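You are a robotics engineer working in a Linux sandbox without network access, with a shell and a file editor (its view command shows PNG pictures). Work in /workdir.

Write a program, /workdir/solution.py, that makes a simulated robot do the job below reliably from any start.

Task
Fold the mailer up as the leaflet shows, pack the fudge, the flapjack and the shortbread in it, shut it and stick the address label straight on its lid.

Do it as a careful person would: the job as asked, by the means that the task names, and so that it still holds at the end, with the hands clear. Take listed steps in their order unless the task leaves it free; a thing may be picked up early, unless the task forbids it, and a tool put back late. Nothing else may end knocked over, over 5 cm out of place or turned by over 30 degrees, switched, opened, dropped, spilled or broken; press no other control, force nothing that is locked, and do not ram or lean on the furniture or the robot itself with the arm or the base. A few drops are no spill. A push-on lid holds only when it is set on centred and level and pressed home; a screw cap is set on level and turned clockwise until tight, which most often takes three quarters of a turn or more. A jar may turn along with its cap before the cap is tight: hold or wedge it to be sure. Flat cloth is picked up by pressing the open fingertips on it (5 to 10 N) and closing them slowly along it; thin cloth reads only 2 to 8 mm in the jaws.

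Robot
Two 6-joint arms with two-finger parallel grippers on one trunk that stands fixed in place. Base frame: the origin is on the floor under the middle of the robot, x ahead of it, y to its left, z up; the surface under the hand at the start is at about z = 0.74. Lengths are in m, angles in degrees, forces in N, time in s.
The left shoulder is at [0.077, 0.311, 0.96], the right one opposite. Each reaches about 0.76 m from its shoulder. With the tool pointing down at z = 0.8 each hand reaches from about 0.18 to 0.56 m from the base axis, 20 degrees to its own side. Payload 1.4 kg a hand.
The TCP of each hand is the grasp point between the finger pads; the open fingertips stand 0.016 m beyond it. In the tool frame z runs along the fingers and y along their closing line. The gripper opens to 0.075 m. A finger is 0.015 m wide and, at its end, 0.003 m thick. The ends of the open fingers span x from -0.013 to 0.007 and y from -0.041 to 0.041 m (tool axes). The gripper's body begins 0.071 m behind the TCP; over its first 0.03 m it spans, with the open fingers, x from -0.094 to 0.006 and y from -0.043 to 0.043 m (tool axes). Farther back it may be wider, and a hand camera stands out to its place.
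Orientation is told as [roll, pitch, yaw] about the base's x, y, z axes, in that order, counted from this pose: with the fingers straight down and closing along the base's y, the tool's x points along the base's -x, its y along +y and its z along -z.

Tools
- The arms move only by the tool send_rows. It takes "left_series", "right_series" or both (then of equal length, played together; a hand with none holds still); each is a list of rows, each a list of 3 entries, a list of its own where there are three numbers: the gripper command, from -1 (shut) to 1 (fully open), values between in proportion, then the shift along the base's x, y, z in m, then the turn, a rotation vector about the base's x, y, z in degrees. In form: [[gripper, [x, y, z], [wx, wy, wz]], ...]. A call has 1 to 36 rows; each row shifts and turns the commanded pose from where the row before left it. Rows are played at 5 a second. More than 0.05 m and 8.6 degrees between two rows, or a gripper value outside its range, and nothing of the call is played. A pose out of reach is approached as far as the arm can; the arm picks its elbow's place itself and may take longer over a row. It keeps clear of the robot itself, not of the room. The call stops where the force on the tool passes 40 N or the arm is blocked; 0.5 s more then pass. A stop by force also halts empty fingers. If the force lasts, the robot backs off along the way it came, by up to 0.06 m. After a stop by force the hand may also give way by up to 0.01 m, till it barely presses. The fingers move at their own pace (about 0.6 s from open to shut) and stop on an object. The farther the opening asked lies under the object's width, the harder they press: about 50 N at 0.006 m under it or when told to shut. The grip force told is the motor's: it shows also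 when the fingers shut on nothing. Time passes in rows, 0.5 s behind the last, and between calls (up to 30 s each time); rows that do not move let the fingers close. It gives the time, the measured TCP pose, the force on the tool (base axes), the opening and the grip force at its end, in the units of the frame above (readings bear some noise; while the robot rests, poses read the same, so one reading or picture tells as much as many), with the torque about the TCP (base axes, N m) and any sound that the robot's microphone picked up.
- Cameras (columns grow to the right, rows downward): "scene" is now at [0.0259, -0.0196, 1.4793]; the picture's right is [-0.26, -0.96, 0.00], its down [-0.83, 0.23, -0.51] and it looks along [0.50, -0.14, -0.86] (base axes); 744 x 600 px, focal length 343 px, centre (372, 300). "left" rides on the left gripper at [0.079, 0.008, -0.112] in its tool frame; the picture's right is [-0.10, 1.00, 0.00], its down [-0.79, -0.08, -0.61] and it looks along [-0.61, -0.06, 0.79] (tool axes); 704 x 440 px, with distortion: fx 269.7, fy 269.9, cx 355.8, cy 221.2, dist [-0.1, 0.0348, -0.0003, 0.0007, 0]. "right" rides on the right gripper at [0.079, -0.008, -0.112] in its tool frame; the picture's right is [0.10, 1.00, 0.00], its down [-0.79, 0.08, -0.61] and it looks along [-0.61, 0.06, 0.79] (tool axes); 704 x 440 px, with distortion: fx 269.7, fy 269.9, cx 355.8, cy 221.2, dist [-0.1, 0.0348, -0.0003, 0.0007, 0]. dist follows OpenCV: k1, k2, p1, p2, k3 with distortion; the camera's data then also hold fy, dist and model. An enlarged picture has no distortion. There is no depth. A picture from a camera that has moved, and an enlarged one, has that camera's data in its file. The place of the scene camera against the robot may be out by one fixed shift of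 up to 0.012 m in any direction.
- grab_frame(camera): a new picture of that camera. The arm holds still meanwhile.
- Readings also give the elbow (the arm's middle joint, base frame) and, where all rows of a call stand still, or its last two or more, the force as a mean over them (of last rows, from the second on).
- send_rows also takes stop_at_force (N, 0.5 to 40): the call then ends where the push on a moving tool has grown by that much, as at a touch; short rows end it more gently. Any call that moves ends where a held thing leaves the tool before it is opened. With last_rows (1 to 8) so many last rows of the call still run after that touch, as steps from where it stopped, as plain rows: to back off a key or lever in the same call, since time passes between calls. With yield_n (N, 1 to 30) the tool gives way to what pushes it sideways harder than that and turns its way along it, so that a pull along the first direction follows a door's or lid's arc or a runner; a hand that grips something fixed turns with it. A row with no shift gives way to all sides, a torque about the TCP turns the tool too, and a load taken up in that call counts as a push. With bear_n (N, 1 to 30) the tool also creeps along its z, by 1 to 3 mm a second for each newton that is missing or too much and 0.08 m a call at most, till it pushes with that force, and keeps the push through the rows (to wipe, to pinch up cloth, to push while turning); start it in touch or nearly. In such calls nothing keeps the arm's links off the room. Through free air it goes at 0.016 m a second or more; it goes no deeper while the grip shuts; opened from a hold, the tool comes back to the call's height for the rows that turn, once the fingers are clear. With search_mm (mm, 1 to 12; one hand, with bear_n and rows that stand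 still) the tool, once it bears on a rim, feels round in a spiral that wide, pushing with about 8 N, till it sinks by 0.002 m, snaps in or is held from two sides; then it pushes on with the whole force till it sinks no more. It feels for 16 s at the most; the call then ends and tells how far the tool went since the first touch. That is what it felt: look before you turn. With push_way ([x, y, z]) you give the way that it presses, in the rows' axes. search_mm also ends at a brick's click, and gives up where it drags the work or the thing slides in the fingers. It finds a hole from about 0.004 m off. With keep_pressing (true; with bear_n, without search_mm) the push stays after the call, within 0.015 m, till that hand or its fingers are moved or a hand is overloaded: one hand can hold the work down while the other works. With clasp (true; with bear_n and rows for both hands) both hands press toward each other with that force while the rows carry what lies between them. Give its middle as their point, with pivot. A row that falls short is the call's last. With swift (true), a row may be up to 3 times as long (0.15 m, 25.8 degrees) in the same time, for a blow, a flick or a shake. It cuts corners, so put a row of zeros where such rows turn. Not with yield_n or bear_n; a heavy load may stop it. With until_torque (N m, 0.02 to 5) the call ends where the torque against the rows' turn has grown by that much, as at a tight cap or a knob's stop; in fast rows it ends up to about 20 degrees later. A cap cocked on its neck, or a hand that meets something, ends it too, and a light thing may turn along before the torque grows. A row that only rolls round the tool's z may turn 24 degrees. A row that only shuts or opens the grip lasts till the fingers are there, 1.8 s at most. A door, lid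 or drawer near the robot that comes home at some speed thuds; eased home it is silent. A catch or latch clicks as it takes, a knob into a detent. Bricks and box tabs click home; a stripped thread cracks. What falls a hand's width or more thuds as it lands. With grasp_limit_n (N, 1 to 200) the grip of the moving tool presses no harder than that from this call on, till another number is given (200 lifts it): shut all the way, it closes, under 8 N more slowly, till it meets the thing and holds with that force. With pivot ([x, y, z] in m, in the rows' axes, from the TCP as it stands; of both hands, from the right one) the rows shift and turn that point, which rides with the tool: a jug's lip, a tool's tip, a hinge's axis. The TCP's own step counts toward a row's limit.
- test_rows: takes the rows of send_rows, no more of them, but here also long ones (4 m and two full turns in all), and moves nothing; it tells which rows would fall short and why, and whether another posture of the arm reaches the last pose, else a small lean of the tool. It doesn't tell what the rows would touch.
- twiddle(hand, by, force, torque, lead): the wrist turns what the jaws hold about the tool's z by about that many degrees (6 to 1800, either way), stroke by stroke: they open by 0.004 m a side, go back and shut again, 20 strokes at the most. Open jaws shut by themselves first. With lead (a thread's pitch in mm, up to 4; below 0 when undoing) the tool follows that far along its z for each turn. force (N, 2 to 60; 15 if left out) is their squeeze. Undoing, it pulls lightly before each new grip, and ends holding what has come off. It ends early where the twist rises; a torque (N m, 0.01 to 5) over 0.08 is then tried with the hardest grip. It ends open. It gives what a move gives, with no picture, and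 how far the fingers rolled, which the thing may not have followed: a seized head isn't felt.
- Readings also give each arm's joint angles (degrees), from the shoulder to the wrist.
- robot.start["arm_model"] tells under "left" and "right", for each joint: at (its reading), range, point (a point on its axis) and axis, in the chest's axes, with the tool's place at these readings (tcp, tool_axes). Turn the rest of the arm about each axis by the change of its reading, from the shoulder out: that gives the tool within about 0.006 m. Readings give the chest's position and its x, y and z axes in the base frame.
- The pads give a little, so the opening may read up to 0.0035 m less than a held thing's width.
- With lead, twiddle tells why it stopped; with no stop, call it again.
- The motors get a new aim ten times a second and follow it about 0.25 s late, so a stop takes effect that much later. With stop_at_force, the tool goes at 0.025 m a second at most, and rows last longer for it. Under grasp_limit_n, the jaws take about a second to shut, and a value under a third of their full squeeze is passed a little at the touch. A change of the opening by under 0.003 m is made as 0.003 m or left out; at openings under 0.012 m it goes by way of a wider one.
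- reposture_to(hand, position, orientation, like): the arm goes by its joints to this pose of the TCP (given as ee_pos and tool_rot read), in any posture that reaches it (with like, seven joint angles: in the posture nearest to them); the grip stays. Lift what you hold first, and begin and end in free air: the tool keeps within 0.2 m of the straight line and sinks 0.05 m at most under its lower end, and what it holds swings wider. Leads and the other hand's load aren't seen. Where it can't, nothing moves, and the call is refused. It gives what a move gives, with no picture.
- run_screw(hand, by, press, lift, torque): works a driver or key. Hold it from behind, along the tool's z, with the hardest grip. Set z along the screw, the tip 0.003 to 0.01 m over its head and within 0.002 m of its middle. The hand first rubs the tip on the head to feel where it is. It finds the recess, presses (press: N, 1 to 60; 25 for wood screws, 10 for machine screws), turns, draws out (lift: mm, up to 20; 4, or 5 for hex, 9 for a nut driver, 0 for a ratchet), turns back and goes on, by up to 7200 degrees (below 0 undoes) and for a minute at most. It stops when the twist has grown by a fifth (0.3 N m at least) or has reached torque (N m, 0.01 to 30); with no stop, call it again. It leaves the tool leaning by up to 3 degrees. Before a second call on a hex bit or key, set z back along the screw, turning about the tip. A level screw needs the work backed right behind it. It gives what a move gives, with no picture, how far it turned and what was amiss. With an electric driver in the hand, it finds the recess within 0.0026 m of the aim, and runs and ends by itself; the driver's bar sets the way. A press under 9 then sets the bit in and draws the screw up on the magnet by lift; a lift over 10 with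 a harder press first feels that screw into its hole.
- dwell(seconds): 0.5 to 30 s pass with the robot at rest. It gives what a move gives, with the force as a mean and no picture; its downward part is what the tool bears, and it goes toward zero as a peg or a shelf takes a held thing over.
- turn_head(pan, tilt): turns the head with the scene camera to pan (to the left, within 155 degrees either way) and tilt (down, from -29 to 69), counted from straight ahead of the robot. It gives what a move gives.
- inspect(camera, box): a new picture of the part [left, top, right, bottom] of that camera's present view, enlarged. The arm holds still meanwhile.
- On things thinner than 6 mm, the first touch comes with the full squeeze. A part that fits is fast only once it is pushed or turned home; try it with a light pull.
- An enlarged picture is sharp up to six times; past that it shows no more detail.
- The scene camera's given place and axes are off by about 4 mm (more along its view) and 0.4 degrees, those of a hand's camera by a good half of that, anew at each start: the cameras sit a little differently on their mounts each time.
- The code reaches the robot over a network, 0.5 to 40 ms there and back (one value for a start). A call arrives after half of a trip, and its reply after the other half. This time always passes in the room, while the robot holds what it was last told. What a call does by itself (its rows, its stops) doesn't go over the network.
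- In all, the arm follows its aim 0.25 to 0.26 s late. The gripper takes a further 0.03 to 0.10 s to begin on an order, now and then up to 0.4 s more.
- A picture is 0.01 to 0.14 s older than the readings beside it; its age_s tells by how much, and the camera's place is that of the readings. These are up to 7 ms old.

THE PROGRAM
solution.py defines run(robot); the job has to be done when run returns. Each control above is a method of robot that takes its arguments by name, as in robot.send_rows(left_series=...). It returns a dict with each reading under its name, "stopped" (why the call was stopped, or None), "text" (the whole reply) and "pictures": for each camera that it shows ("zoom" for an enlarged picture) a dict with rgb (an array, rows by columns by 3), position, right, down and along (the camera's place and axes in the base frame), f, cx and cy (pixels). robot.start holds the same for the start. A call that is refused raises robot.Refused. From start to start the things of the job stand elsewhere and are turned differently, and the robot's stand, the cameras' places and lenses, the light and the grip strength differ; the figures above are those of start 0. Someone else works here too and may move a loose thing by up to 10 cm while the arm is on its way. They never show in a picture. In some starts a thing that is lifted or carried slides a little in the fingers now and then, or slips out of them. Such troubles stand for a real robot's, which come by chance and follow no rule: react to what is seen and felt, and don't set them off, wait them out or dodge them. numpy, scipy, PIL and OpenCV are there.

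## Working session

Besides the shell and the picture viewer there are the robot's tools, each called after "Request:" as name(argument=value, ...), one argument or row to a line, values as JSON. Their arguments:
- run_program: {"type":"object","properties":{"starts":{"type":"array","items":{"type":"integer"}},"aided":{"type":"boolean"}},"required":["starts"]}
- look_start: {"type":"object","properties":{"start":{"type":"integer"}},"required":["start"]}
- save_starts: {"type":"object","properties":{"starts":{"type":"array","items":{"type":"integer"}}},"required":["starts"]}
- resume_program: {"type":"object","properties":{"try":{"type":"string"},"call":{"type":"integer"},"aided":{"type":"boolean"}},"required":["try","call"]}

Start 0 reads:
clock: 0.0
left_ee_pos: [0.2597, 0.4662, 0.9554]
left_tool_rot: [0.9, 0.4, 0.1]
left_force: [0.3, -0.2, -0.5]
left_ft_torque: [0.0, -0.01, -0.01]
left_gripper_width: 0.075
left_grasp_force: 0.1
left_joint angles: [-33.8, 5.1, 0.0, 104.9, 69.8, 91.0, -33.7]
left_elbow: [0.0958, 0.3241, 1.223]
right_ee_pos: [0.2627, -0.4621, 0.955]
right_tool_rot: [-0.9, 0.3, -0.2]
right_force: [-0.3, 0.4, 0.7]
right_ft_torque: [-0.01, -0.01, 0.0]
right_gripper_width: 0.075
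right_grasp_force: 0.1
right_joint angles: [-32.8, 5.2, 0.0, 104.9, 69.7, 90.9, -32.7]
right_elbow: [0.0969, -0.3239, 1.2231]
chest position: [0.0001, 0.0001, 0.9599]
chest axes: [[1.0, -0.0004, 0.0], [0.0004, 1.0, 0.0], [0.0, 0.0, 1.0]]
head pan, tilt: [-15.3, 59.0]
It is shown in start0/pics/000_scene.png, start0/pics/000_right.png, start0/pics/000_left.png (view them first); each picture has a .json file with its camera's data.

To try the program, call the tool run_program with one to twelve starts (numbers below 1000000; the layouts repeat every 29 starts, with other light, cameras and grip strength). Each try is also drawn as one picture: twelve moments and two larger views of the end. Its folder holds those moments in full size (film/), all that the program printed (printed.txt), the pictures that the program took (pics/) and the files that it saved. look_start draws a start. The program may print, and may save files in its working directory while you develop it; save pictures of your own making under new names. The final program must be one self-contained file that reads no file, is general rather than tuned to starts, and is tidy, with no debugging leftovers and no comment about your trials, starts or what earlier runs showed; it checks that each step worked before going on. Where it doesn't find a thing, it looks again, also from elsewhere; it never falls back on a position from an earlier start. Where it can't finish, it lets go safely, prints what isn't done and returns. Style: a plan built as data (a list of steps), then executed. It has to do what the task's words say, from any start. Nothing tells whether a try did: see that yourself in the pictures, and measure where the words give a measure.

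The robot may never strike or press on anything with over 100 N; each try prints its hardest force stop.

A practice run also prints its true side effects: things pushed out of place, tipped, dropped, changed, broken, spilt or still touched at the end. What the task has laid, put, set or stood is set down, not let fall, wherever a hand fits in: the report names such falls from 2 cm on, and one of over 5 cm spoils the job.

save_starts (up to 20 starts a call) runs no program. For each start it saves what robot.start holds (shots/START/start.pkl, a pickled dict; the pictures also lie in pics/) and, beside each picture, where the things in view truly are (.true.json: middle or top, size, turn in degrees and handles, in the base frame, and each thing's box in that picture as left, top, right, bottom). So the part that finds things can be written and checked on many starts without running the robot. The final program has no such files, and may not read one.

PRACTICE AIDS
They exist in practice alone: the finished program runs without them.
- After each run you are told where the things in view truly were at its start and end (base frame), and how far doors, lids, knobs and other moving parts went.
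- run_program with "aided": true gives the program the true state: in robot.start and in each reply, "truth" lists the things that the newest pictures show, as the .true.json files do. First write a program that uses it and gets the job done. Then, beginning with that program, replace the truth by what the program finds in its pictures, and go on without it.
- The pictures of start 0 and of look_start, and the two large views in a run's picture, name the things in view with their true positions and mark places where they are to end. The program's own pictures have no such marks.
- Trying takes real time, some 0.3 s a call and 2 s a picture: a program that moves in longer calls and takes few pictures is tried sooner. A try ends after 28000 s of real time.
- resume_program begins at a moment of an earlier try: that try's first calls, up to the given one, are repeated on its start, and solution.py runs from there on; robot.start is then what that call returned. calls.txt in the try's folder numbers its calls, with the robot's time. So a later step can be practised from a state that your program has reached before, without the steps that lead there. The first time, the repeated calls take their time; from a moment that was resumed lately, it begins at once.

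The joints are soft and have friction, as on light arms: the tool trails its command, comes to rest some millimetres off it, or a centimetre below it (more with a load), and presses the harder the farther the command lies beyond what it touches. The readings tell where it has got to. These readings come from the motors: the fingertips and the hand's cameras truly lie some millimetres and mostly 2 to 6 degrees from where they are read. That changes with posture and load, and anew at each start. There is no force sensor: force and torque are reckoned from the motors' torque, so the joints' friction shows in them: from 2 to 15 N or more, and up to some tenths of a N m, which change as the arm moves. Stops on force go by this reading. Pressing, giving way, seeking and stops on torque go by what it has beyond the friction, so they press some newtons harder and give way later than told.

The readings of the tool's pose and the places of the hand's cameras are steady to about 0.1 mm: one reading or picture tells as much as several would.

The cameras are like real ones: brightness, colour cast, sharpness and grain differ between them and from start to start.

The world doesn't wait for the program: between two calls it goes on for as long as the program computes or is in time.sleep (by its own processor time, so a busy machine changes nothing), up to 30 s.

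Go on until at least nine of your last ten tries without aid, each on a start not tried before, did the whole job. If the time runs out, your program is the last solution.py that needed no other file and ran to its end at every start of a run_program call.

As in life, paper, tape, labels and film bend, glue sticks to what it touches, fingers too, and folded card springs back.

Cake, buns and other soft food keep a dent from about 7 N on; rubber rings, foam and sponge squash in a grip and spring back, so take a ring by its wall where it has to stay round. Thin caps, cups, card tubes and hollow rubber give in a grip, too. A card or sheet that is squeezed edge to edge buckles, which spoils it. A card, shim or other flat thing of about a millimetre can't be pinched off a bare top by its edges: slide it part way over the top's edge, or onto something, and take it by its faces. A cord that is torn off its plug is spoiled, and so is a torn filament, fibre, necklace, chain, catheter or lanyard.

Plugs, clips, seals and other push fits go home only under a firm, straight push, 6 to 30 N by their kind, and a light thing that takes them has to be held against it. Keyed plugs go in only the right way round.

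```bash
cd /workdir; ls -laR . | head -50; cat start0/pics/*.json; nproc; free -g; python3 -c "import cv2, numpy, scipy; print(cv2.__version__, numpy.__version__, scipy.__version__)"
```

```text
.:
total 16
drwxr-xr-x  4 agent agent 4096 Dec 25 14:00 .
drwxr-xr-x 22 root  root  4096 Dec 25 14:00 ..
drwxr-xr-x  2 agent agent 4096 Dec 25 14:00 pics
drwxr-xr-x  3 agent agent 4096 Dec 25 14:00 start0

./pics:
total 8
drwxr-xr-x 2 agent agent 4096 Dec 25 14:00 .
drwxr-xr-x 4 agent agent 4096 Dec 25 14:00 ..

./start0:
total 12
drwxr-xr-x 3 agent agent 4096 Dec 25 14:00 .
drwxr-xr-x 4 agent agent 4096 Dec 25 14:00 ..
drwxr-xr-x 2 agent agent 4096 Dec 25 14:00 pics

./start0/pics:
total 1612
drwxr-xr-x 2 agent agent   4096 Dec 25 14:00 .
drwxr-xr-x 3 agent agent   4096 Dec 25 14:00 ..
-rw-r--r-- 1 agent agent    275 Jan  1  1970 000_left.json
-rw-r--r-- 1 agent agent 518630 Jan  1  1970 000_left.png
-rw-r--r-- 1 agent agent    274 Jan  1  1970 000_right.json
-rw-r--r-- 1 agent agent 439736 Jan  1  1970 000_right.png
-rw-r--r-- 1 agent agent    200 Jan  1  1970 000_scene.json
-rw-r--r-- 1 agent agent 665827 Jan  1  1970 000_scene.png
{"position": [0.1811, 0.4721, 1.0678], "right": [0.0959, 0.9953, 0.0146], "down": [0.7909, -0.0851, 0.6059], "along": [0.6043, -0.0466, -0.7954], "f": 269.7, "cx": 355.8, "cy": 221.2, "fy": 269.9, "dist": [-0.1, 0.0348, -0.0003, 0.0007, 0], "model": "radial", "age_s": 0.111}{"position": [0.1838, -0.4679, 1.0671], "right": [-0.0952, 0.9953, -0.015], "down": [0.7899, 0.0847, 0.6074], "along": [0.6059, 0.046, -0.7942], "f": 269.7, "cx": 355.8, "cy": 221.2, "fy": 269.9, "dist": [-0.1, 0.0348, -0.0003, 0.0007, 0], "model": "radial", "age_s": 0.094}{"position": [0.0259, -0.0196, 1.4793], "right": [-0.2637, -0.9646, 0.0], "down": [-0.8271, 0.2261, -0.5146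], "along": [0.4964, -0.1357, -0.8574], "f": 343.2, "cx": 372.0, "cy": 300.0, "age_s": 0.114}2
               total        used        free      shared  buff/cache   available
Mem:               3           0           3           0           0           3
Swap:              0           0           0
4.12.0 2.3.5 1.16.1
```

View /workdir/start0/pics/000_scene.png

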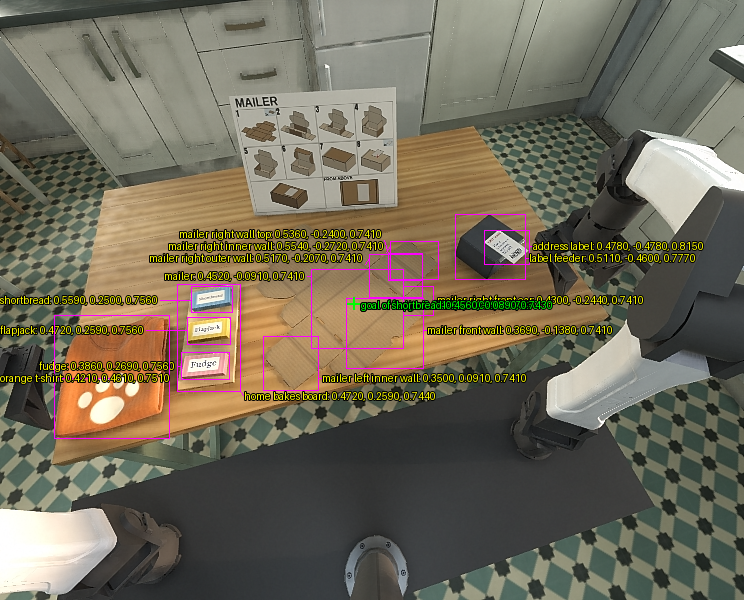

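View /workdir/start0/pics/000_right.png

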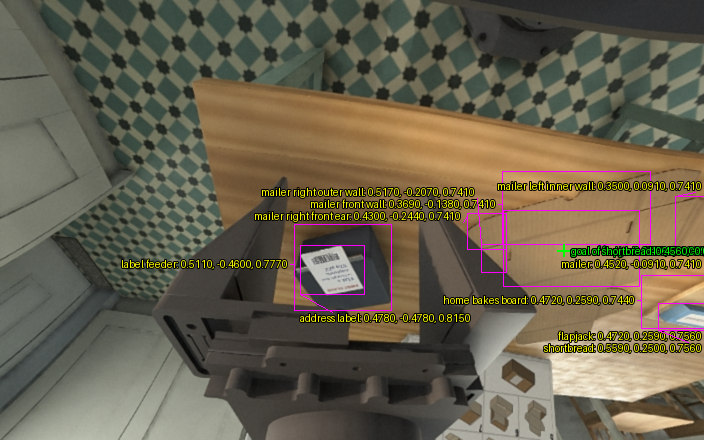

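View /workdir/start0/pics/000_left.png

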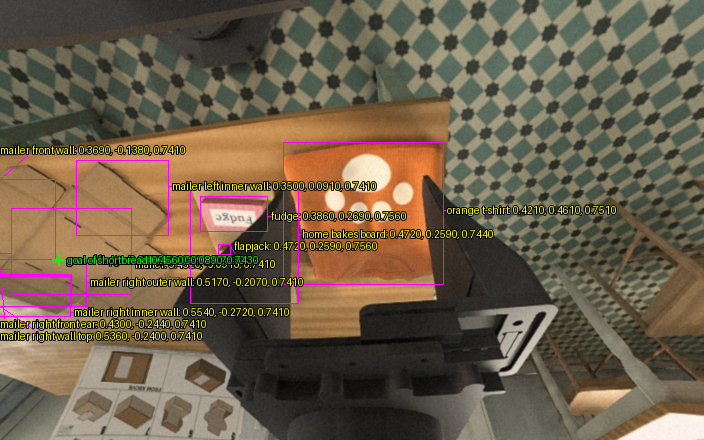

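Request:
save_starts(
  starts=[0,1,2,3,4,5,6,7,8,9,10,11,12,13,14,15,16,17,18,19],
)

```text
shots/0: start.pkl, pics/000_scene.true.json, pics/000_right.true.json, pics/000_left.true.json
shots/1: start.pkl, pics/000_scene.true.json, pics/000_right.true.json, pics/000_left.true.json
shots/2: start.pkl, pics/000_scene.true.json, pics/000_right.true.json, pics/000_left.true.json
shots/3: start.pkl, pics/000_scene.true.json, pics/000_right.true.json, pics/000_left.true.json
shots/4: start.pkl, pics/000_scene.true.json, pics/000_right.true.json, pics/000_left.true.json
shots/5: start.pkl, pics/000_scene.true.json, pics/000_right.true.json, pics/000_left.true.json
shots/6: start.pkl, pics/000_scene.true.json, pics/000_right.true.json, pics/000_left.true.json
shots/7: start.pkl, pics/000_scene.true.json, pics/000_right.true.json, pics/000_left.true.json
shots/8: start.pkl, pics/000_scene.true.json, pics/000_right.true.json, pics/000_left.true.json
shots/9: start.pkl, pics/000_scene.true.json, pics/000_right.true.json, pics/000_left.true.json
shots/10: start.pkl, pics/000_scene.true.json, pics/000_right.true.json, pics/000_left.true.json
shots/11: start.pkl, pics/000_scene.true.json, pics/000_right.true.json, pics/000_left.true.json
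shots/12: start.pkl, pics/000_scene.true.json, pics/000_right.true.json, pics/000_left.true.json
shots/13: start.pkl, pics/000_scene.true.json, pics/000_right.true.json, pics/000_left.true.json
shots/14: start.pkl, pics/000_scene.true.json, pics/000_right.true.json, pics/000_left.true.json
shots/15: start.pkl, pics/000_scene.true.json, pics/000_right.true.json, pics/000_left.true.json
shots/16: start.pkl, pics/000_scene.true.json, pics/000_right.true.json, pics/000_left.true.json
shots/17: start.pkl, pics/000_scene.true.json, pics/000_right.true.json, pics/000_left.true.json
shots/18: start.pkl, pics/000_scene.true.json, pics/000_right.true.json, pics/000_left.true.json
shots/19: start.pkl, pics/000_scene.true.json, pics/000_right.true.json, pics/000_left.true.json
```

```bash
cd /workdir; cat > solution.py <<'EOF'
import numpy as np
from PIL import Image
def run(robot):
    s = robot.start
    for k,v in s.items():
        if k!='pictures': print(k, v)
    for box in ([225,80,405,220],[230,100,320,180],[310,100,400,180],[250,170,400,215],[255,225,455,400],[440,200,540,290],[165,275,255,400]):
        r = robot.inspect(camera='scene', box=box)
        print(r['text'])
EOF
```

```text
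(no output)
```

Request:
run_program(
  starts=[0],
  aided=true,
)

```text
start 0: the program ran to its end; ended at 0 s after 7 calls; force stops 0; side effects: none; picture: runs/002_start0/film.png
truly, at the start (base frame, m): mailer middle [0.452, -0.091, 0.741], turned -61.0 degrees; fudge middle [0.386, 0.269, 0.756], turned -99.0 degrees; mailer inside top [0.456, -0.089, 0.743], turned -61.0 degrees; flapjack middle [0.472, 0.259, 0.756], turned -96.0 degrees; shortbread middle [0.559, 0.25, 0.756], turned -93.0 degrees; address label middle [0.478, -0.478, 0.815], turned -63.0 degrees; orange t-shirt middle [0.421, 0.461, 0.751], its own corners (two of the hem, then the upper outer ends) [[0.54, 0.485, 0.753], [0.538, 0.42, 0.749], [0.452, 0.391, 0.749], [0.453, 0.534, 0.751]], the middle of its top edge [0.546, 0.464, 0.748], 27% lying open; label feeder middle [0.511, -0.46, 0.777], turned -63.0 degrees; mailer right front ear middle [0.43, -0.244, 0.741], turned to -0.0 degrees (shut 90.0, open 0.0); home bakes board middle [0.472, 0.259, 0.744], turned -96.0 degrees; mailer front wall middle [0.369, -0.138, 0.741], turned to 0.0 degrees (shut 90.0, open 0.0); mailer right inner wall middle [0.554, -0.272, 0.741], turned to 0.0 degrees (shut 90.0, open 0.0); mailer right wall top middle [0.536, -0.24, 0.741], turned to 0.0 degrees (shut 90.0, open 0.0); mailer right outer wall middle [0.517, -0.207, 0.741], turned to 0.0 degrees (shut 90.0, open 0.0); mailer left inner wall middle [0.35, 0.091, 0.741], turned to 0.0 degrees (shut 90.0, open 0.0)
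truly, at the end (base frame, m): mailer middle [0.452, -0.091, 0.741], turned -61.0 degrees; fudge middle [0.386, 0.269, 0.756], turned -99.0 degrees; mailer inside top [0.456, -0.089, 0.743], turned -61.0 degrees; flapjack middle [0.472, 0.259, 0.756], turned -96.0 degrees; shortbread middle [0.559, 0.25, 0.756], turned -93.0 degrees; address label middle [0.478, -0.478, 0.815], turned -63.0 degrees; orange t-shirt middle [0.421, 0.461, 0.751], its own corners (two of the hem, then the upper outer ends) [[0.54, 0.485, 0.753], [0.538, 0.42, 0.749], [0.452, 0.391, 0.749], [0.453, 0.534, 0.751]], the middle of its top edge [0.546, 0.464, 0.748], 27% lying open; label feeder middle [0.511, -0.46, 0.777], turned -63.0 degrees; mailer right front ear middle [0.43, -0.244, 0.741], turned to -0.0 degrees (shut 90.0, open 0.0); home bakes board middle [0.472, 0.259, 0.744], turned -96.0 degrees; mailer front wall middle [0.369, -0.138, 0.741], turned to 0.0 degrees (shut 90.0, open 0.0); mailer right inner wall middle [0.554, -0.272, 0.741], turned to 0.0 degrees (shut 90.0, open 0.0); mailer right wall top middle [0.536, -0.24, 0.741], turned to 0.0 degrees (shut 90.0, open 0.0); mailer right outer wall middle [0.517, -0.207, 0.741], turned to 0.0 degrees (shut 90.0, open 0.0); mailer left inner wall middle [0.35, 0.091, 0.741], turned to 0.0 degrees (shut 90.0, open 0.0)
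truly, parts that move: mailer right front ear turns from 90 (shut) to 0 (open) degrees: -0 at the start, -0 to -0 on the way, -0 at the end; mailer front wall turns from 90 (shut) to 0 (open) degrees: 0 at the start, 0 to 0 on the way, 0 at the end; mailer right inner wall turns from 90 (shut) to 0 (open) degrees: 0 at the start, 0 to 0 on the way, 0 at the end; mailer right wall top turns from 90 (shut) to 0 (open) degrees: 0 at the start, 0 to 0 on the way, 0 at the end; mailer right outer wall turns from 90 (shut) to 0 (open) degrees: 0 at the start, 0 to 0 on the way, 0 at the end; mailer left inner wall turns from 90 (shut) to 0 (open) degrees: 0 at the start, 0 to 0 on the way, 0 at the end
, 'moves': 'turns', 'axis': [-0.87, -0.49, 0.0], 'pivot': [0.537, -0.243, 0.741], 'now': 0.0, 'shut_open': [90.0, 0.0]}, {'name': 'mailer right wall top', 'centre': [0.536, -0.24, 0.741], 'moves': 'turns', 'axis': [-0.87, -0.49, 0.0], 'pivot': [0.534, -0.237, 0.741], 'now': 0.0, 'shut_open': [90.0, 0.0]}, {'name': 'mailer right outer wall', 'centre': [0.517, -0.207, 0.741], 'moves': 'turns', 'axis': [-0.87, -0.49, 0.0], 'pivot': [0.5, -0.177, 0.741], 'now': 0.0, 'shut_open': [90.0, 0.0]}, {'name': 'mailer left inner wall', 'centre': [0.35, 0.091, 0.741], 'handles': [[0.338, 0.113, 0.741]], 'moves': 'turns', 'axis': [0.87, 0.49, 0.0], 'pivot': [0.367, 0.061, 0.741], 'now': 0.0, 'shut_open': [90.0, 0.0]}]
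arm_model {'left': {'at': [-33.77, 5.09, 0.0, 104.95, 69.8, 90.99, -33.68], 'range': [[-148.0, 173.0], [-88.0, 118.0], [0.0, 0.0], [2.0, 175.0], [-88.0, 88.0], [2.0, 178.0], [-118.0, 118.0]], 'point': [[0.06, 0.3, -0.0409], [0.0766, 0.3111, 0.0], [0.0766, 0.3111, 0.0], [0.0961, 0.3241, 0.263], [0.3045, 0.4635, 0.2354], [0.3375, 0.4856, 0.1615], [0.3044, 0.4642, 0.1261]], 'axis': [[0.0, 0.0, -1.0], [-0.5559, 0.8313, 0.0], [0.0, 0.0, 0.0], [-0.5559, 0.8313, 0.0], [-0.5559, 0.8313, 0.0], [0.8313, 0.5559, 0.0028], [0.0073, -0.0159, 0.9998]], 'slides': [False, False, False, False, False, False, False], 'tcp': [0.2595, 0.4662, -0.0046], 'tool_axes': [[-1.0, -0.0016, 0.0072], [-0.0015, 0.9999, 0.0159], [-0.0073, 0.0159, -0.9998]]}, 'right': {'at': [-32.79, 5.18, 0.0, 104.94, 69.68, 90.88, -32.65], 'range': [[-148.0, 173.0], [-88.0, 118.0], [0.0, 0.0], [2.0, 175.0], [-88.0, 88.0], [2.0, 178.0], [-118.0, 118.0]], 'point': [[0.06, -0.3, -0.0409], [0.0768, -0.3108, 0.0], [0.0768, -0.3108, 0.0], [0.0969, -0.3237, 0.2629], [0.3076, -0.4595, 0.235], [0.341, -0.481, 0.1611], [0.3076, -0.4602, 0.1257]], 'axis': [[0.0, 0.0, 1.0], [0.5416, 0.8407, 0.0], [0.0, 0.0, 0.0], [0.5416, 0.8407, 0.0], [0.5416, 0.8407, 0.0], [-0.8407, 0.5416, -0.0036], [-0.0053, -0.0149, -0.9999]], 'slides': [False, False, False, False, False, False, False], 'tcp': [0.2629, -0.462, -0.005], 'tool_axes': [[-1.0, 0.0025, 0.0053], [0.0024, 0.9999, -0.0149], [-0.0053, -0.0149, -0.9999]]}}
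4.13 times; it has an f, cx and cy of its own
7.50 times; it has an f, cx and cy of its own
7.50 times; it has an f, cx and cy of its own
4.96 times; it has an f, cx and cy of its own
3.43 times; it has an f, cx and cy of its own
6.67 times; it has an f, cx and cy of its own
4.80 times; it has an f, cx and cy of its own
```

```bash
cd /workdir; ls -R runs/002_start0 | head -40; cat shots/0/pics/000_scene.true.json; echo; head -c 2500 runs/002_start0/printed.txt
```

```text
runs/002_start0:
calls.txt
film
film.png
pics
printed.txt
solution.py

runs/002_start0/film:
00_0s.png
01_0s.png
02_0s.png
03_0s.png
04_0s.png
05_0s.png
06_0s.png
07_0s.png
08_0s.png
09_0s.png
10_0s.png
11_0s.png

runs/002_start0/pics:
000_left.json
000_left.png
000_right.json
000_right.png
000_scene.json
000_scene.png
001_zoom.json
001_zoom.png
002_zoom.json
002_zoom.png
003_zoom.json
003_zoom.png
004_zoom.json
004_zoom.png
005_zoom.json
005_zoom.png
006_zoom.json
{"time_s": 0.0, "things": [{"name": "mailer", "centre": [0.452, -0.091, 0.741], "size": [0.196, 0.123, 0.003], "yaw": -61.0, "tilt": 0, "foot_top_z": [0.74, 0.743], "box": [311, 269, 403, 348]}, {"name": "fudge", "centre": [0.386, 0.269, 0.756], "size": [0.09, 0.048, 0.016], "yaw": -99.0, "tilt": 0, "foot_top_z": [0.748, 0.764], "box": [181, 352, 229, 379]}, {"name": "mailer inside", "top": [0.456, -0.089, 0.743], "size": [0.152, 0.096], "yaw": -61.0}, {"name": "flapjack", "centre": [0.472, 0.259, 0.756], "size": [0.09, 0.048, 0.016], "yaw": -96.0, "tilt": 0, "foot_top_z": [0.748, 0.764], "box": [187, 317, 230, 344]}, {"name": "shortbread", "centre": [0.559, 0.25, 0.756], "size": [0.09, 0.048, 0.016], "yaw": -93.0, "tilt": 0, "foot_top_z": [0.748, 0.764], "box": [191, 286, 232, 312]}, {"name": "address label", "centre": [0.478, -0.478, 0.815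], "size": [0.06, 0.09, 0.0], "yaw": -63.0, "tilt": 0, "foot_top_z": [0.814, 0.816], "box": [484, 230, 529, 264]}, {"name": "orange t-shirt", "centre": [0.421, 0.461, 0.751], "corners": [[0.309, 0.363, 0.75], [0.533, 0.356, 0.749], [0.533, 0.562, 0.747], [0.311, 0.555, 0.754]], "top_z": 0.772, "own_corners": [[0.54, 0.485, 0.753], [0.538, 0.42, 0.749], [0.452, 0.391, 0.749], [0.453, 0.534, 0.751]], "lies_open": 0.27, "neck": [0.546, 0.464, 0.748], "box": [54, 315, 169, 438]}, {"name": "label feeder", "centre": [0.511, -0.46, 0.777], "size": [0.12, 0.118, 0.075], "yaw": -63.0, "tilt": 0, "foot_top_z": [0.74, 0.815], "box": [455, 214, 525, 279]}, {"name": "mailer right front ear", "centre": [0.43, -0.244, 0.741], "handles": [[0.444, -0.261, 0.741]], "moves": "turns", "axis": [-0.87, -0.49, 0.0], "pivot": [0.414, -0.221, 0.741], "now": -0.0, "shut_open": [90.0, 0.0], "box": [403, 286, 433, 315]}, {"name": "home bakes board", "centre": [0.472, 0.259, 0.744], "size": [0.12, 0.26, 0.008], "yaw": -96.0, "tilt": 0, "foot_top_z": [0.74, 0.748], "box": [177, 284, 240, 391]}, {"name": "mailer front wall", "centre": [0.369, -0.138, 0.741], "moves": "turns", "axis": [-0.49, 0.87, 0.0], "pivot": [0.399, -0.121, 0.741], "now": 0.0, "shut_open": [90.0, 0.0], "box": [346, 298, 423, 368]}, {"name": "mailer right inner wall", "centre": [0.554, -0.272, 0.741], "handles": [[0.567, -0.295, 0.741]], "moves": "turns", "axis": [-0.87, -0.49, 0.0], "pivot": [0.537, -0.243, 0.741], "now": 0.0, "shut_open": [90.0, 0.0], "box": [390, 241, 438, 279]}, {"name": "mailer right wall top", "centre": [0.536, -0.24, 0.741], "moves": "turns", "axis": [-0.87, -0.49, 0.0], "pivot": [0.534, -0.237, 0.741], "now": 0.0, "shut_open": [90.0, 0.0], "box": [388, 253, 422, 280]}, {"name": "mailer right outer wall", "centre":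 [0.517, -0.207, 0.741], "moves": "turns", "axis": [-0.87, -0.49, 0.0], "pivot": [0.5, -0.177, 0.741], "now": 0.0, "shut_open": [90.0, 0.0], "box": [369, 254, 422, 297]}, {"name": "mailer left inner wall", "centre": [0.35, 0.091, 0.741], "handles": [[0.338, 0.113, 0.741]], "moves": "turns", "axis": [0.87, 0.49, 0.0], "pivot": [0.367, 0.061, 0.741], "now": 0.0, "shut_open": [90.0, 0.0], "box": [263, 336, 318, 390]}]}
stopped None
text clock: 0.0
left_ee_pos: [0.2597, 0.4662, 0.9554]
left_tool_rot: [0.9, 0.4, 0.1]
left_force: [0.3, -0.2, -0.5]
left_ft_torque: [0.0, -0.01, -0.01]
left_gripper_width: 0.075
left_grasp_force: 0.1
left_joint angles: [-33.8, 5.1, 0.0, 104.9, 69.8, 91.0, -33.7]
left_elbow: [0.0958, 0.3241, 1.223]
right_ee_pos: [0.2627, -0.4621, 0.955]
right_tool_rot: [-0.9, 0.3, -0.2]
right_force: [-0.3, 0.4, 0.7]
right_ft_torque: [-0.01, -0.01, 0.0]
right_gripper_width: 0.075
right_grasp_force: 0.1
right_joint angles: [-32.8, 5.2, 0.0, 104.9, 69.7, 90.9, -32.7]
right_elbow: [0.0969, -0.3239, 1.2231]
chest position: [0.0001, 0.0001, 0.9599]
chest axes: [[1.0, -0.0004, 0.0], [0.0004, 1.0, 0.0], [0.0, 0.0, 1.0]]
head pan, tilt: [-15.3, 59.0]
clock 0.0
left_ee_pos [0.2597, 0.4662, 0.9554]
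left_tool_rot [0.9, 0.4, 0.1]
left_force [0.3, -0.2, -0.5]
left_ft_torque [0.0, -0.01, -0.01]
left_gripper_width 0.075
left_grasp_force 0.1
left_joint angles [-33.8, 5.1, 0.0, 104.9, 69.8, 91.0, -33.7]
left_elbow [0.0958, 0.3241, 1.223]
right_ee_pos [0.2627, -0.4621, 0.955]
right_tool_rot [-0.9, 0.3, -0.2]
right_force [-0.3, 0.4, 0.7]
right_ft_torque [-0.01, -0.01, 0.0]
right_gripper_width 0.075
right_grasp_force 0.1
right_joint angles [-32.8, 5.2, 0.0, 104.9, 69.7, 90.9, -32.7]
right_elbow [0.0969, -0.3239, 1.2231]
chest position [0.0001, 0.0001, 0.9599]
chest axes [[1.0, -0.0004, 0.0], [0.0004, 1.0, 0.0], [0.0, 0.0, 1.0]]
head pan, tilt [-15.3, 59.0]
truth [{'name': 'mailer', 'centre': [0.452, -0.091, 0.741], 'size': [0.196, 0.123, 0.003], 'yaw': -61.0, 'tilt': 0, 'foot_top_z': [0.74, 0.743]}, {'name': 'fudge', 'centre': [0.386, 0.269, 0.756], 'size': [0.09, 0.048, 0.016], 'yaw': -99.0, 'tilt': 0, 'foot_top_z': [0.748, 0.764]}, {'name': 'mailer inside', 'top': [0.456, -0.089, 0.743], 'size': [0.152, 0.096], 'yaw': -61.0}, {'name': 'flapjack', 'centre': [0.472, 0.259, 0.756], 'size': [0.09, 0.048, 0.016], 'yaw': -96.0, 'tilt': 0, 'foot_top_z': [0.748, 0.764]}, {'name': 'shortbread', 'centre': [0.559, 0.25, 0.756], 'size': [0.09, 0.048, 0.016], 'yaw': -93.0, 'tilt': 0, 'foot_top_z': [0.748, 0.764]}, {'name': 'address label', 'centre': [0.478, -0.478, 0.815], 'size': [0.06, 0.09, 0.0], 'yaw': -63.0, 'tilt': 0, 'foot_top_z': [0.814, 0.816]}, {'name': 'orange t-shirt', 'centre': [0.421, 0.461, 0.751], 'corners': [[0.309, 0.363, 0.75], [0.533, 0.356, 0.749], [0.533, 0.562, 0.747], [0.311, 0.555, 0.754]], 'top_z': 0.772, 'own_corners': [[0.54, 0.485, 0.753], [0.538, 0.42, 0.749], [0.
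```

View /workdir/runs/002_start0/pics/001_zoom.png

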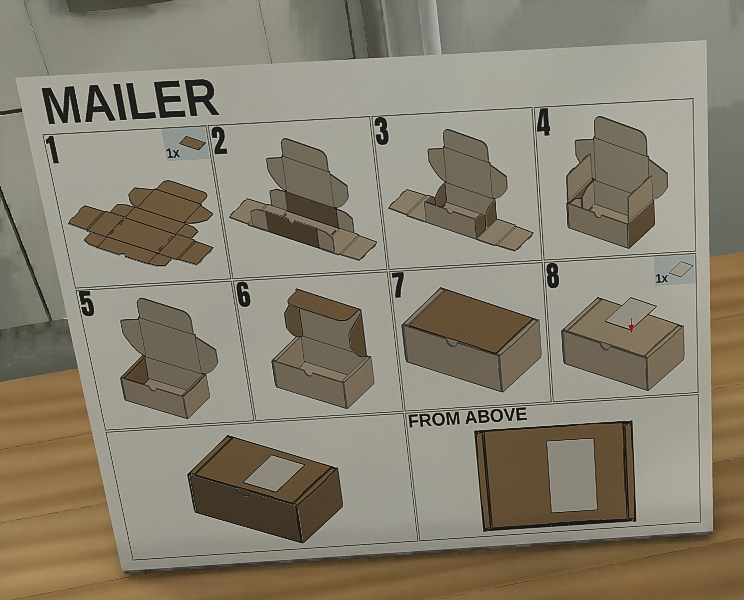

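View /workdir/runs/002_start0/pics/005_zoom.png

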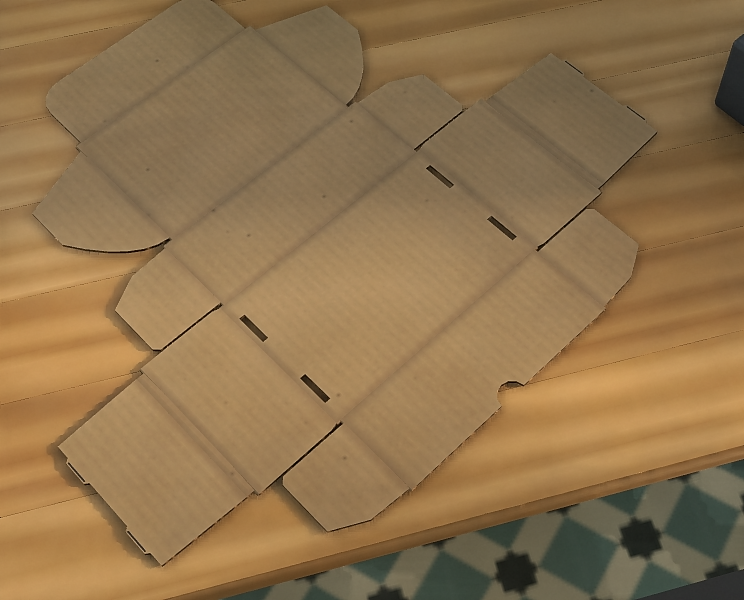

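View /workdir/runs/002_start0/pics/006_zoom.png

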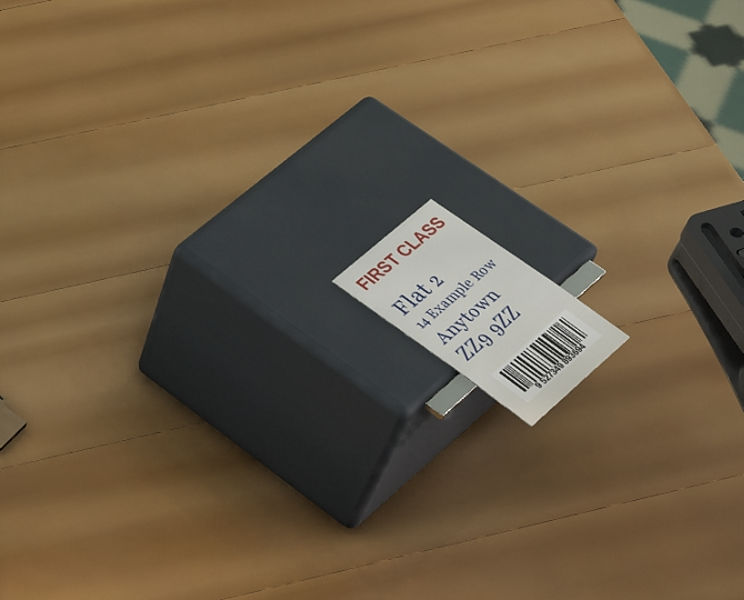

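```bash
cd /workdir; python3 -c "
from PIL import Image
import json,pickle,numpy as np
ims=[Image.open(f'runs/002_start0/pics/00{i}_zoom.png') for i in (2,3)]
print([i.size for i in ims])
W=Image.new('RGB',(1488,600))
for k,i in enumerate(ims): W.paste(i,(744*k,0))
W.save('pics/leaf.png')
W=Image.new('RGB',(5*400,4*260))
for s in range(20):
    d=pickle.load(open(f'shots/{s}/start.pkl','rb'))
    im=Image.fromarray(d['pictures']['scene']['rgb']).crop((0,40,744,520)).resize((400,260))
    W.paste(im,((s%5)*400,(s//5)*260))
    t=json.load(open(f'shots/{s}/pics/000_scene.true.json'))['things']
    T={x['name']:x for x in t}
    def f(n):
        if n not in T: return n+' -'
        x=T[n]; return '%s %s %s %s'%(n[:5],x.get('centre',x.get('top')),x.get('yaw'),x.get('size') if n in('mailer','mailer inside','fudge','address label') else '')
    print(s,d['head pan, tilt'],f('mailer'),f('mailer inside'),'|',f('fudge'),f('home bakes board'),'|',f('address label'),[n for n in T if not n.startswith('mailer') and n not in ('fudge','flapjack','shortbread','address label','label feeder','home bakes board')])
W.save('pics/all.png')
"
```

```text
[(744, 600), (744, 600)]
0 [-15.3, 59.0] maile [0.452, -0.091, 0.741] -61.0 [0.196, 0.123, 0.003] maile [0.456, -0.089, 0.743] -61.0 [0.152, 0.096] | fudge [0.386, 0.269, 0.756] -99.0 [0.09, 0.048, 0.016] home  [0.472, 0.259, 0.744] -96.0  | addre [0.478, -0.478, 0.815] -63.0 [0.06, 0.09, 0.0] ['orange t-shirt']
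1 [0.6, 59.8] maile [0.474, 0.014, 0.741] -123.0 [0.196, 0.123, 0.003] maile [0.477, 0.012, 0.743] -123.0 [0.152, 0.096] | fudge [0.406, 0.292, 0.756] -75.0 [0.09, 0.048, 0.016] home  [0.488, 0.319, 0.744] -72.0  | addre [0.451, -0.29, 0.815] -111.0 [0.06, 0.09, 0.0] ['orange t-shirt']
2 [-4.3, 54.2] maile [0.441, -0.147, 0.741] -88.0 [0.196, 0.123, 0.003] maile [0.445, -0.147, 0.743] -88.0 [0.152, 0.096] | fudge [0.406, 0.218, 0.756] -101.0 [0.09, 0.048, 0.016] home bakes board - | addre [0.461, -0.51, 0.815] -57.0 [0.06, 0.09, 0.0] ['orange t-shirt']
3 [4.2, 63.6] maile [0.343, -0.025, 0.741] -63.0 [0.196, 0.123, 0.003] maile [0.346, -0.023, 0.743] -63.0 [0.152, 0.096] | fudge [0.314, 0.377, 0.756] -116.0 [0.09, 0.048, 0.016] home bakes board - | addre [0.383, -0.383, 0.815] -89.0 [0.06, 0.09, 0.0] []
4 [-0.4, 67.1] maile [0.44, -0.002, 0.741] -61.0 [0.196, 0.123, 0.003] maile [0.443, 0.0, 0.743] -61.0 [0.152, 0.096] | fudge [0.502, 0.286, 0.756] -84.0 [0.09, 0.048, 0.016] home  [0.588, 0.3, 0.744] -81.0  | addre [0.478, -0.372, 0.815] -72.0 [0.06, 0.09, 0.0] ['orange t-shirt']
5 [-14.5, 58.6] maile [0.383, -0.176, 0.741] -106.0 [0.196, 0.123, 0.003] maile [0.387, -0.177, 0.743] -106.0 [0.152, 0.096] | fudge [0.341, 0.196, 0.756] -85.0 [0.09, 0.048, 0.016] home bakes board - | addre [0.402, -0.502, 0.815] -90.0 [0.06, 0.09, 0.0] ['orange t-shirt']
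6 [-5.9, 65.5] maile [0.367, -0.017, 0.741] -59.0 [0.196, 0.123, 0.003] maile [0.371, -0.015, 0.743] -59.0 [0.152, 0.096] | fudge [0.294, 0.298, 0.756] -96.0 [0.09, 0.048, 0.016] home  [0.381, 0.294, 0.744] -93.0  | addre [0.362, -0.362, 0.815] -74.0 [0.06, 0.09, 0.0] []
7 [-14.7, 54.1] maile [0.361, -0.134, 0.741] -96.0 [0.196, 0.123, 0.003] maile [0.365, -0.134, 0.743] -96.0 [0.152, 0.096] | fudge [0.312, 0.199, 0.756] -107.0 [0.09, 0.048, 0.016] home bakes board - | addre [0.389, -0.547, 0.815] -72.0 [0.06, 0.09, 0.0] []
8 [-6.3, 66.2] maile [0.342, -0.012, 0.741] -87.0 [0.196, 0.123, 0.003] maile [0.346, -0.012, 0.743] -87.0 [0.152, 0.096] | fudge [0.237, 0.314, 0.756] -86.0 [0.09, 0.048, 0.016] home bakes board - | addre [0.349, -0.407, 0.815] -64.0 [0.06, 0.09, 0.0] []
9 [-6.5, 62.0] maile [0.391, -0.034, 0.741] -115.0 [0.196, 0.123, 0.003] maile [0.395, -0.036, 0.743] -115.0 [0.152, 0.096] | fudge [0.369, 0.288, 0.756] -83.0 [0.09, 0.048, 0.016] home  [0.455, 0.303, 0.744] -80.0  | addre [0.441, -0.409, 0.815] -96.0 [0.06, 0.09, 0.0] []
10 [7.2, 58.6] maile [0.353, 0.026, 0.741] -94.0 [0.196, 0.123, 0.003] maile [0.357, 0.026, 0.743] -94.0 [0.152, 0.096] | fudge [0.323, 0.333, 0.756] -92.0 [0.09, 0.048, 0.016] home bakes board - | addre [0.333, -0.325, 0.815] -107.0 [0.06, 0.09, 0.0] ['orange t-shirt']
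11 [-11.9, 63.2] maile [0.342, -0.106, 0.741] -85.0 [0.196, 0.123, 0.003] maile [0.346, -0.106, 0.743] -85.0 [0.152, 0.096] | fudge [0.335, 0.254, 0.756] -86.0 [0.09, 0.048, 0.016] home bakes board - | addre [0.362, -0.491, 0.815] -59.0 [0.06, 0.09, 0.0] ['orange t-shirt']
12 [-2.2, 60.4] maile [0.43, -0.02, 0.741] -58.0 [0.196, 0.123, 0.003] maile [0.433, -0.017, 0.743] -58.0 [0.152, 0.096] | fudge [0.382, 0.293, 0.756] -93.0 [0.09, 0.048, 0.016] home bakes board - | addre [0.423, -0.392, 0.815] -103.0 [0.06, 0.09, 0.0] ['orange t-shirt']
13 [-6.0, 60.5] maile [0.42, -0.096, 0.741] -61.0 [0.196, 0.123, 0.003] maile [0.424, -0.094, 0.743] -61.0 [0.152, 0.096] | fudge [0.394, 0.278, 0.756] -87.0 [0.09, 0.048, 0.016] home  [0.48, 0.288, 0.744] -84.0  | addre [0.411, -0.391, 0.815] -116.0 [0.06, 0.09, 0.0] []
14 [-16.6, 63.9] maile [0.387, -0.096, 0.741] -108.0 [0.196, 0.123, 0.003] maile [0.39, -0.097, 0.743] -108.0 [0.152, 0.096] | fudge [0.481, 0.236, 0.756] 91.0 [0.09, 0.048, 0.016] home bakes board - | addre [0.4, -0.49, 0.815] -102.0 [0.06, 0.09, 0.0] []
15 [-14.0, 65.2] maile [0.335, -0.14, 0.741] -68.0 [0.196, 0.123, 0.003] maile [0.339, -0.138, 0.743] -68.0 [0.152, 0.096] | fudge [0.307, 0.24, 0.756] -99.0 [0.09, 0.048, 0.016] home  [0.394, 0.231, 0.744] -96.0  | addre [0.329, -0.49, 0.815] -80.0 [0.06, 0.09, 0.0] []
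16 [11.6, 62.3] maile [0.325, 0.014, 0.741] -120.0 [0.196, 0.123, 0.003] maile [0.329, 0.012, 0.743] -120.0 [0.152, 0.096] | fudge [0.275, 0.421, 0.756] -94.0 [0.09, 0.048, 0.016] home  [0.362, 0.419, 0.744] -91.0  | addre [0.327, -0.28, 0.815] -55.0 [0.06, 0.09, 0.0] []
17 [7.9, 63.9] maile [0.357, 0.038, 0.741] -105.0 [0.196, 0.123, 0.003] maile [0.361, 0.037, 0.743] -105.0 [0.152, 0.096] | fudge [0.573, 0.343, 0.756] 74.0 [0.09, 0.048, 0.016] home  [0.488, 0.363, 0.744] 77.0  | addre [0.39, -0.333, 0.815] -91.0 [0.06, 0.09, 0.0] []
18 [-8.4, 63.6] maile [0.356, -0.034, 0.741] -85.0 [0.196, 0.123, 0.003] maile [0.36, -0.034, 0.743] -85.0 [0.152, 0.096] | fudge [0.351, 0.298, 0.756] -84.0 [0.09, 0.048, 0.016] home bakes board - | addre [0.333, -0.431, 0.815] -97.0 [0.06, 0.09, 0.0] ['orange t-shirt']
19 [-12.0, 52.7] maile [0.4, -0.084, 0.741] -85.0 [0.196, 0.123, 0.003] maile [0.404, -0.084, 0.743] -85.0 [0.152, 0.096] | fudge [0.374, 0.257, 0.756] -100.0 [0.09, 0.048, 0.016] home bakes board - | addre [0.432, -0.418, 0.815] -95.0 [0.06, 0.09, 0.0] ['orange t-shirt']
```

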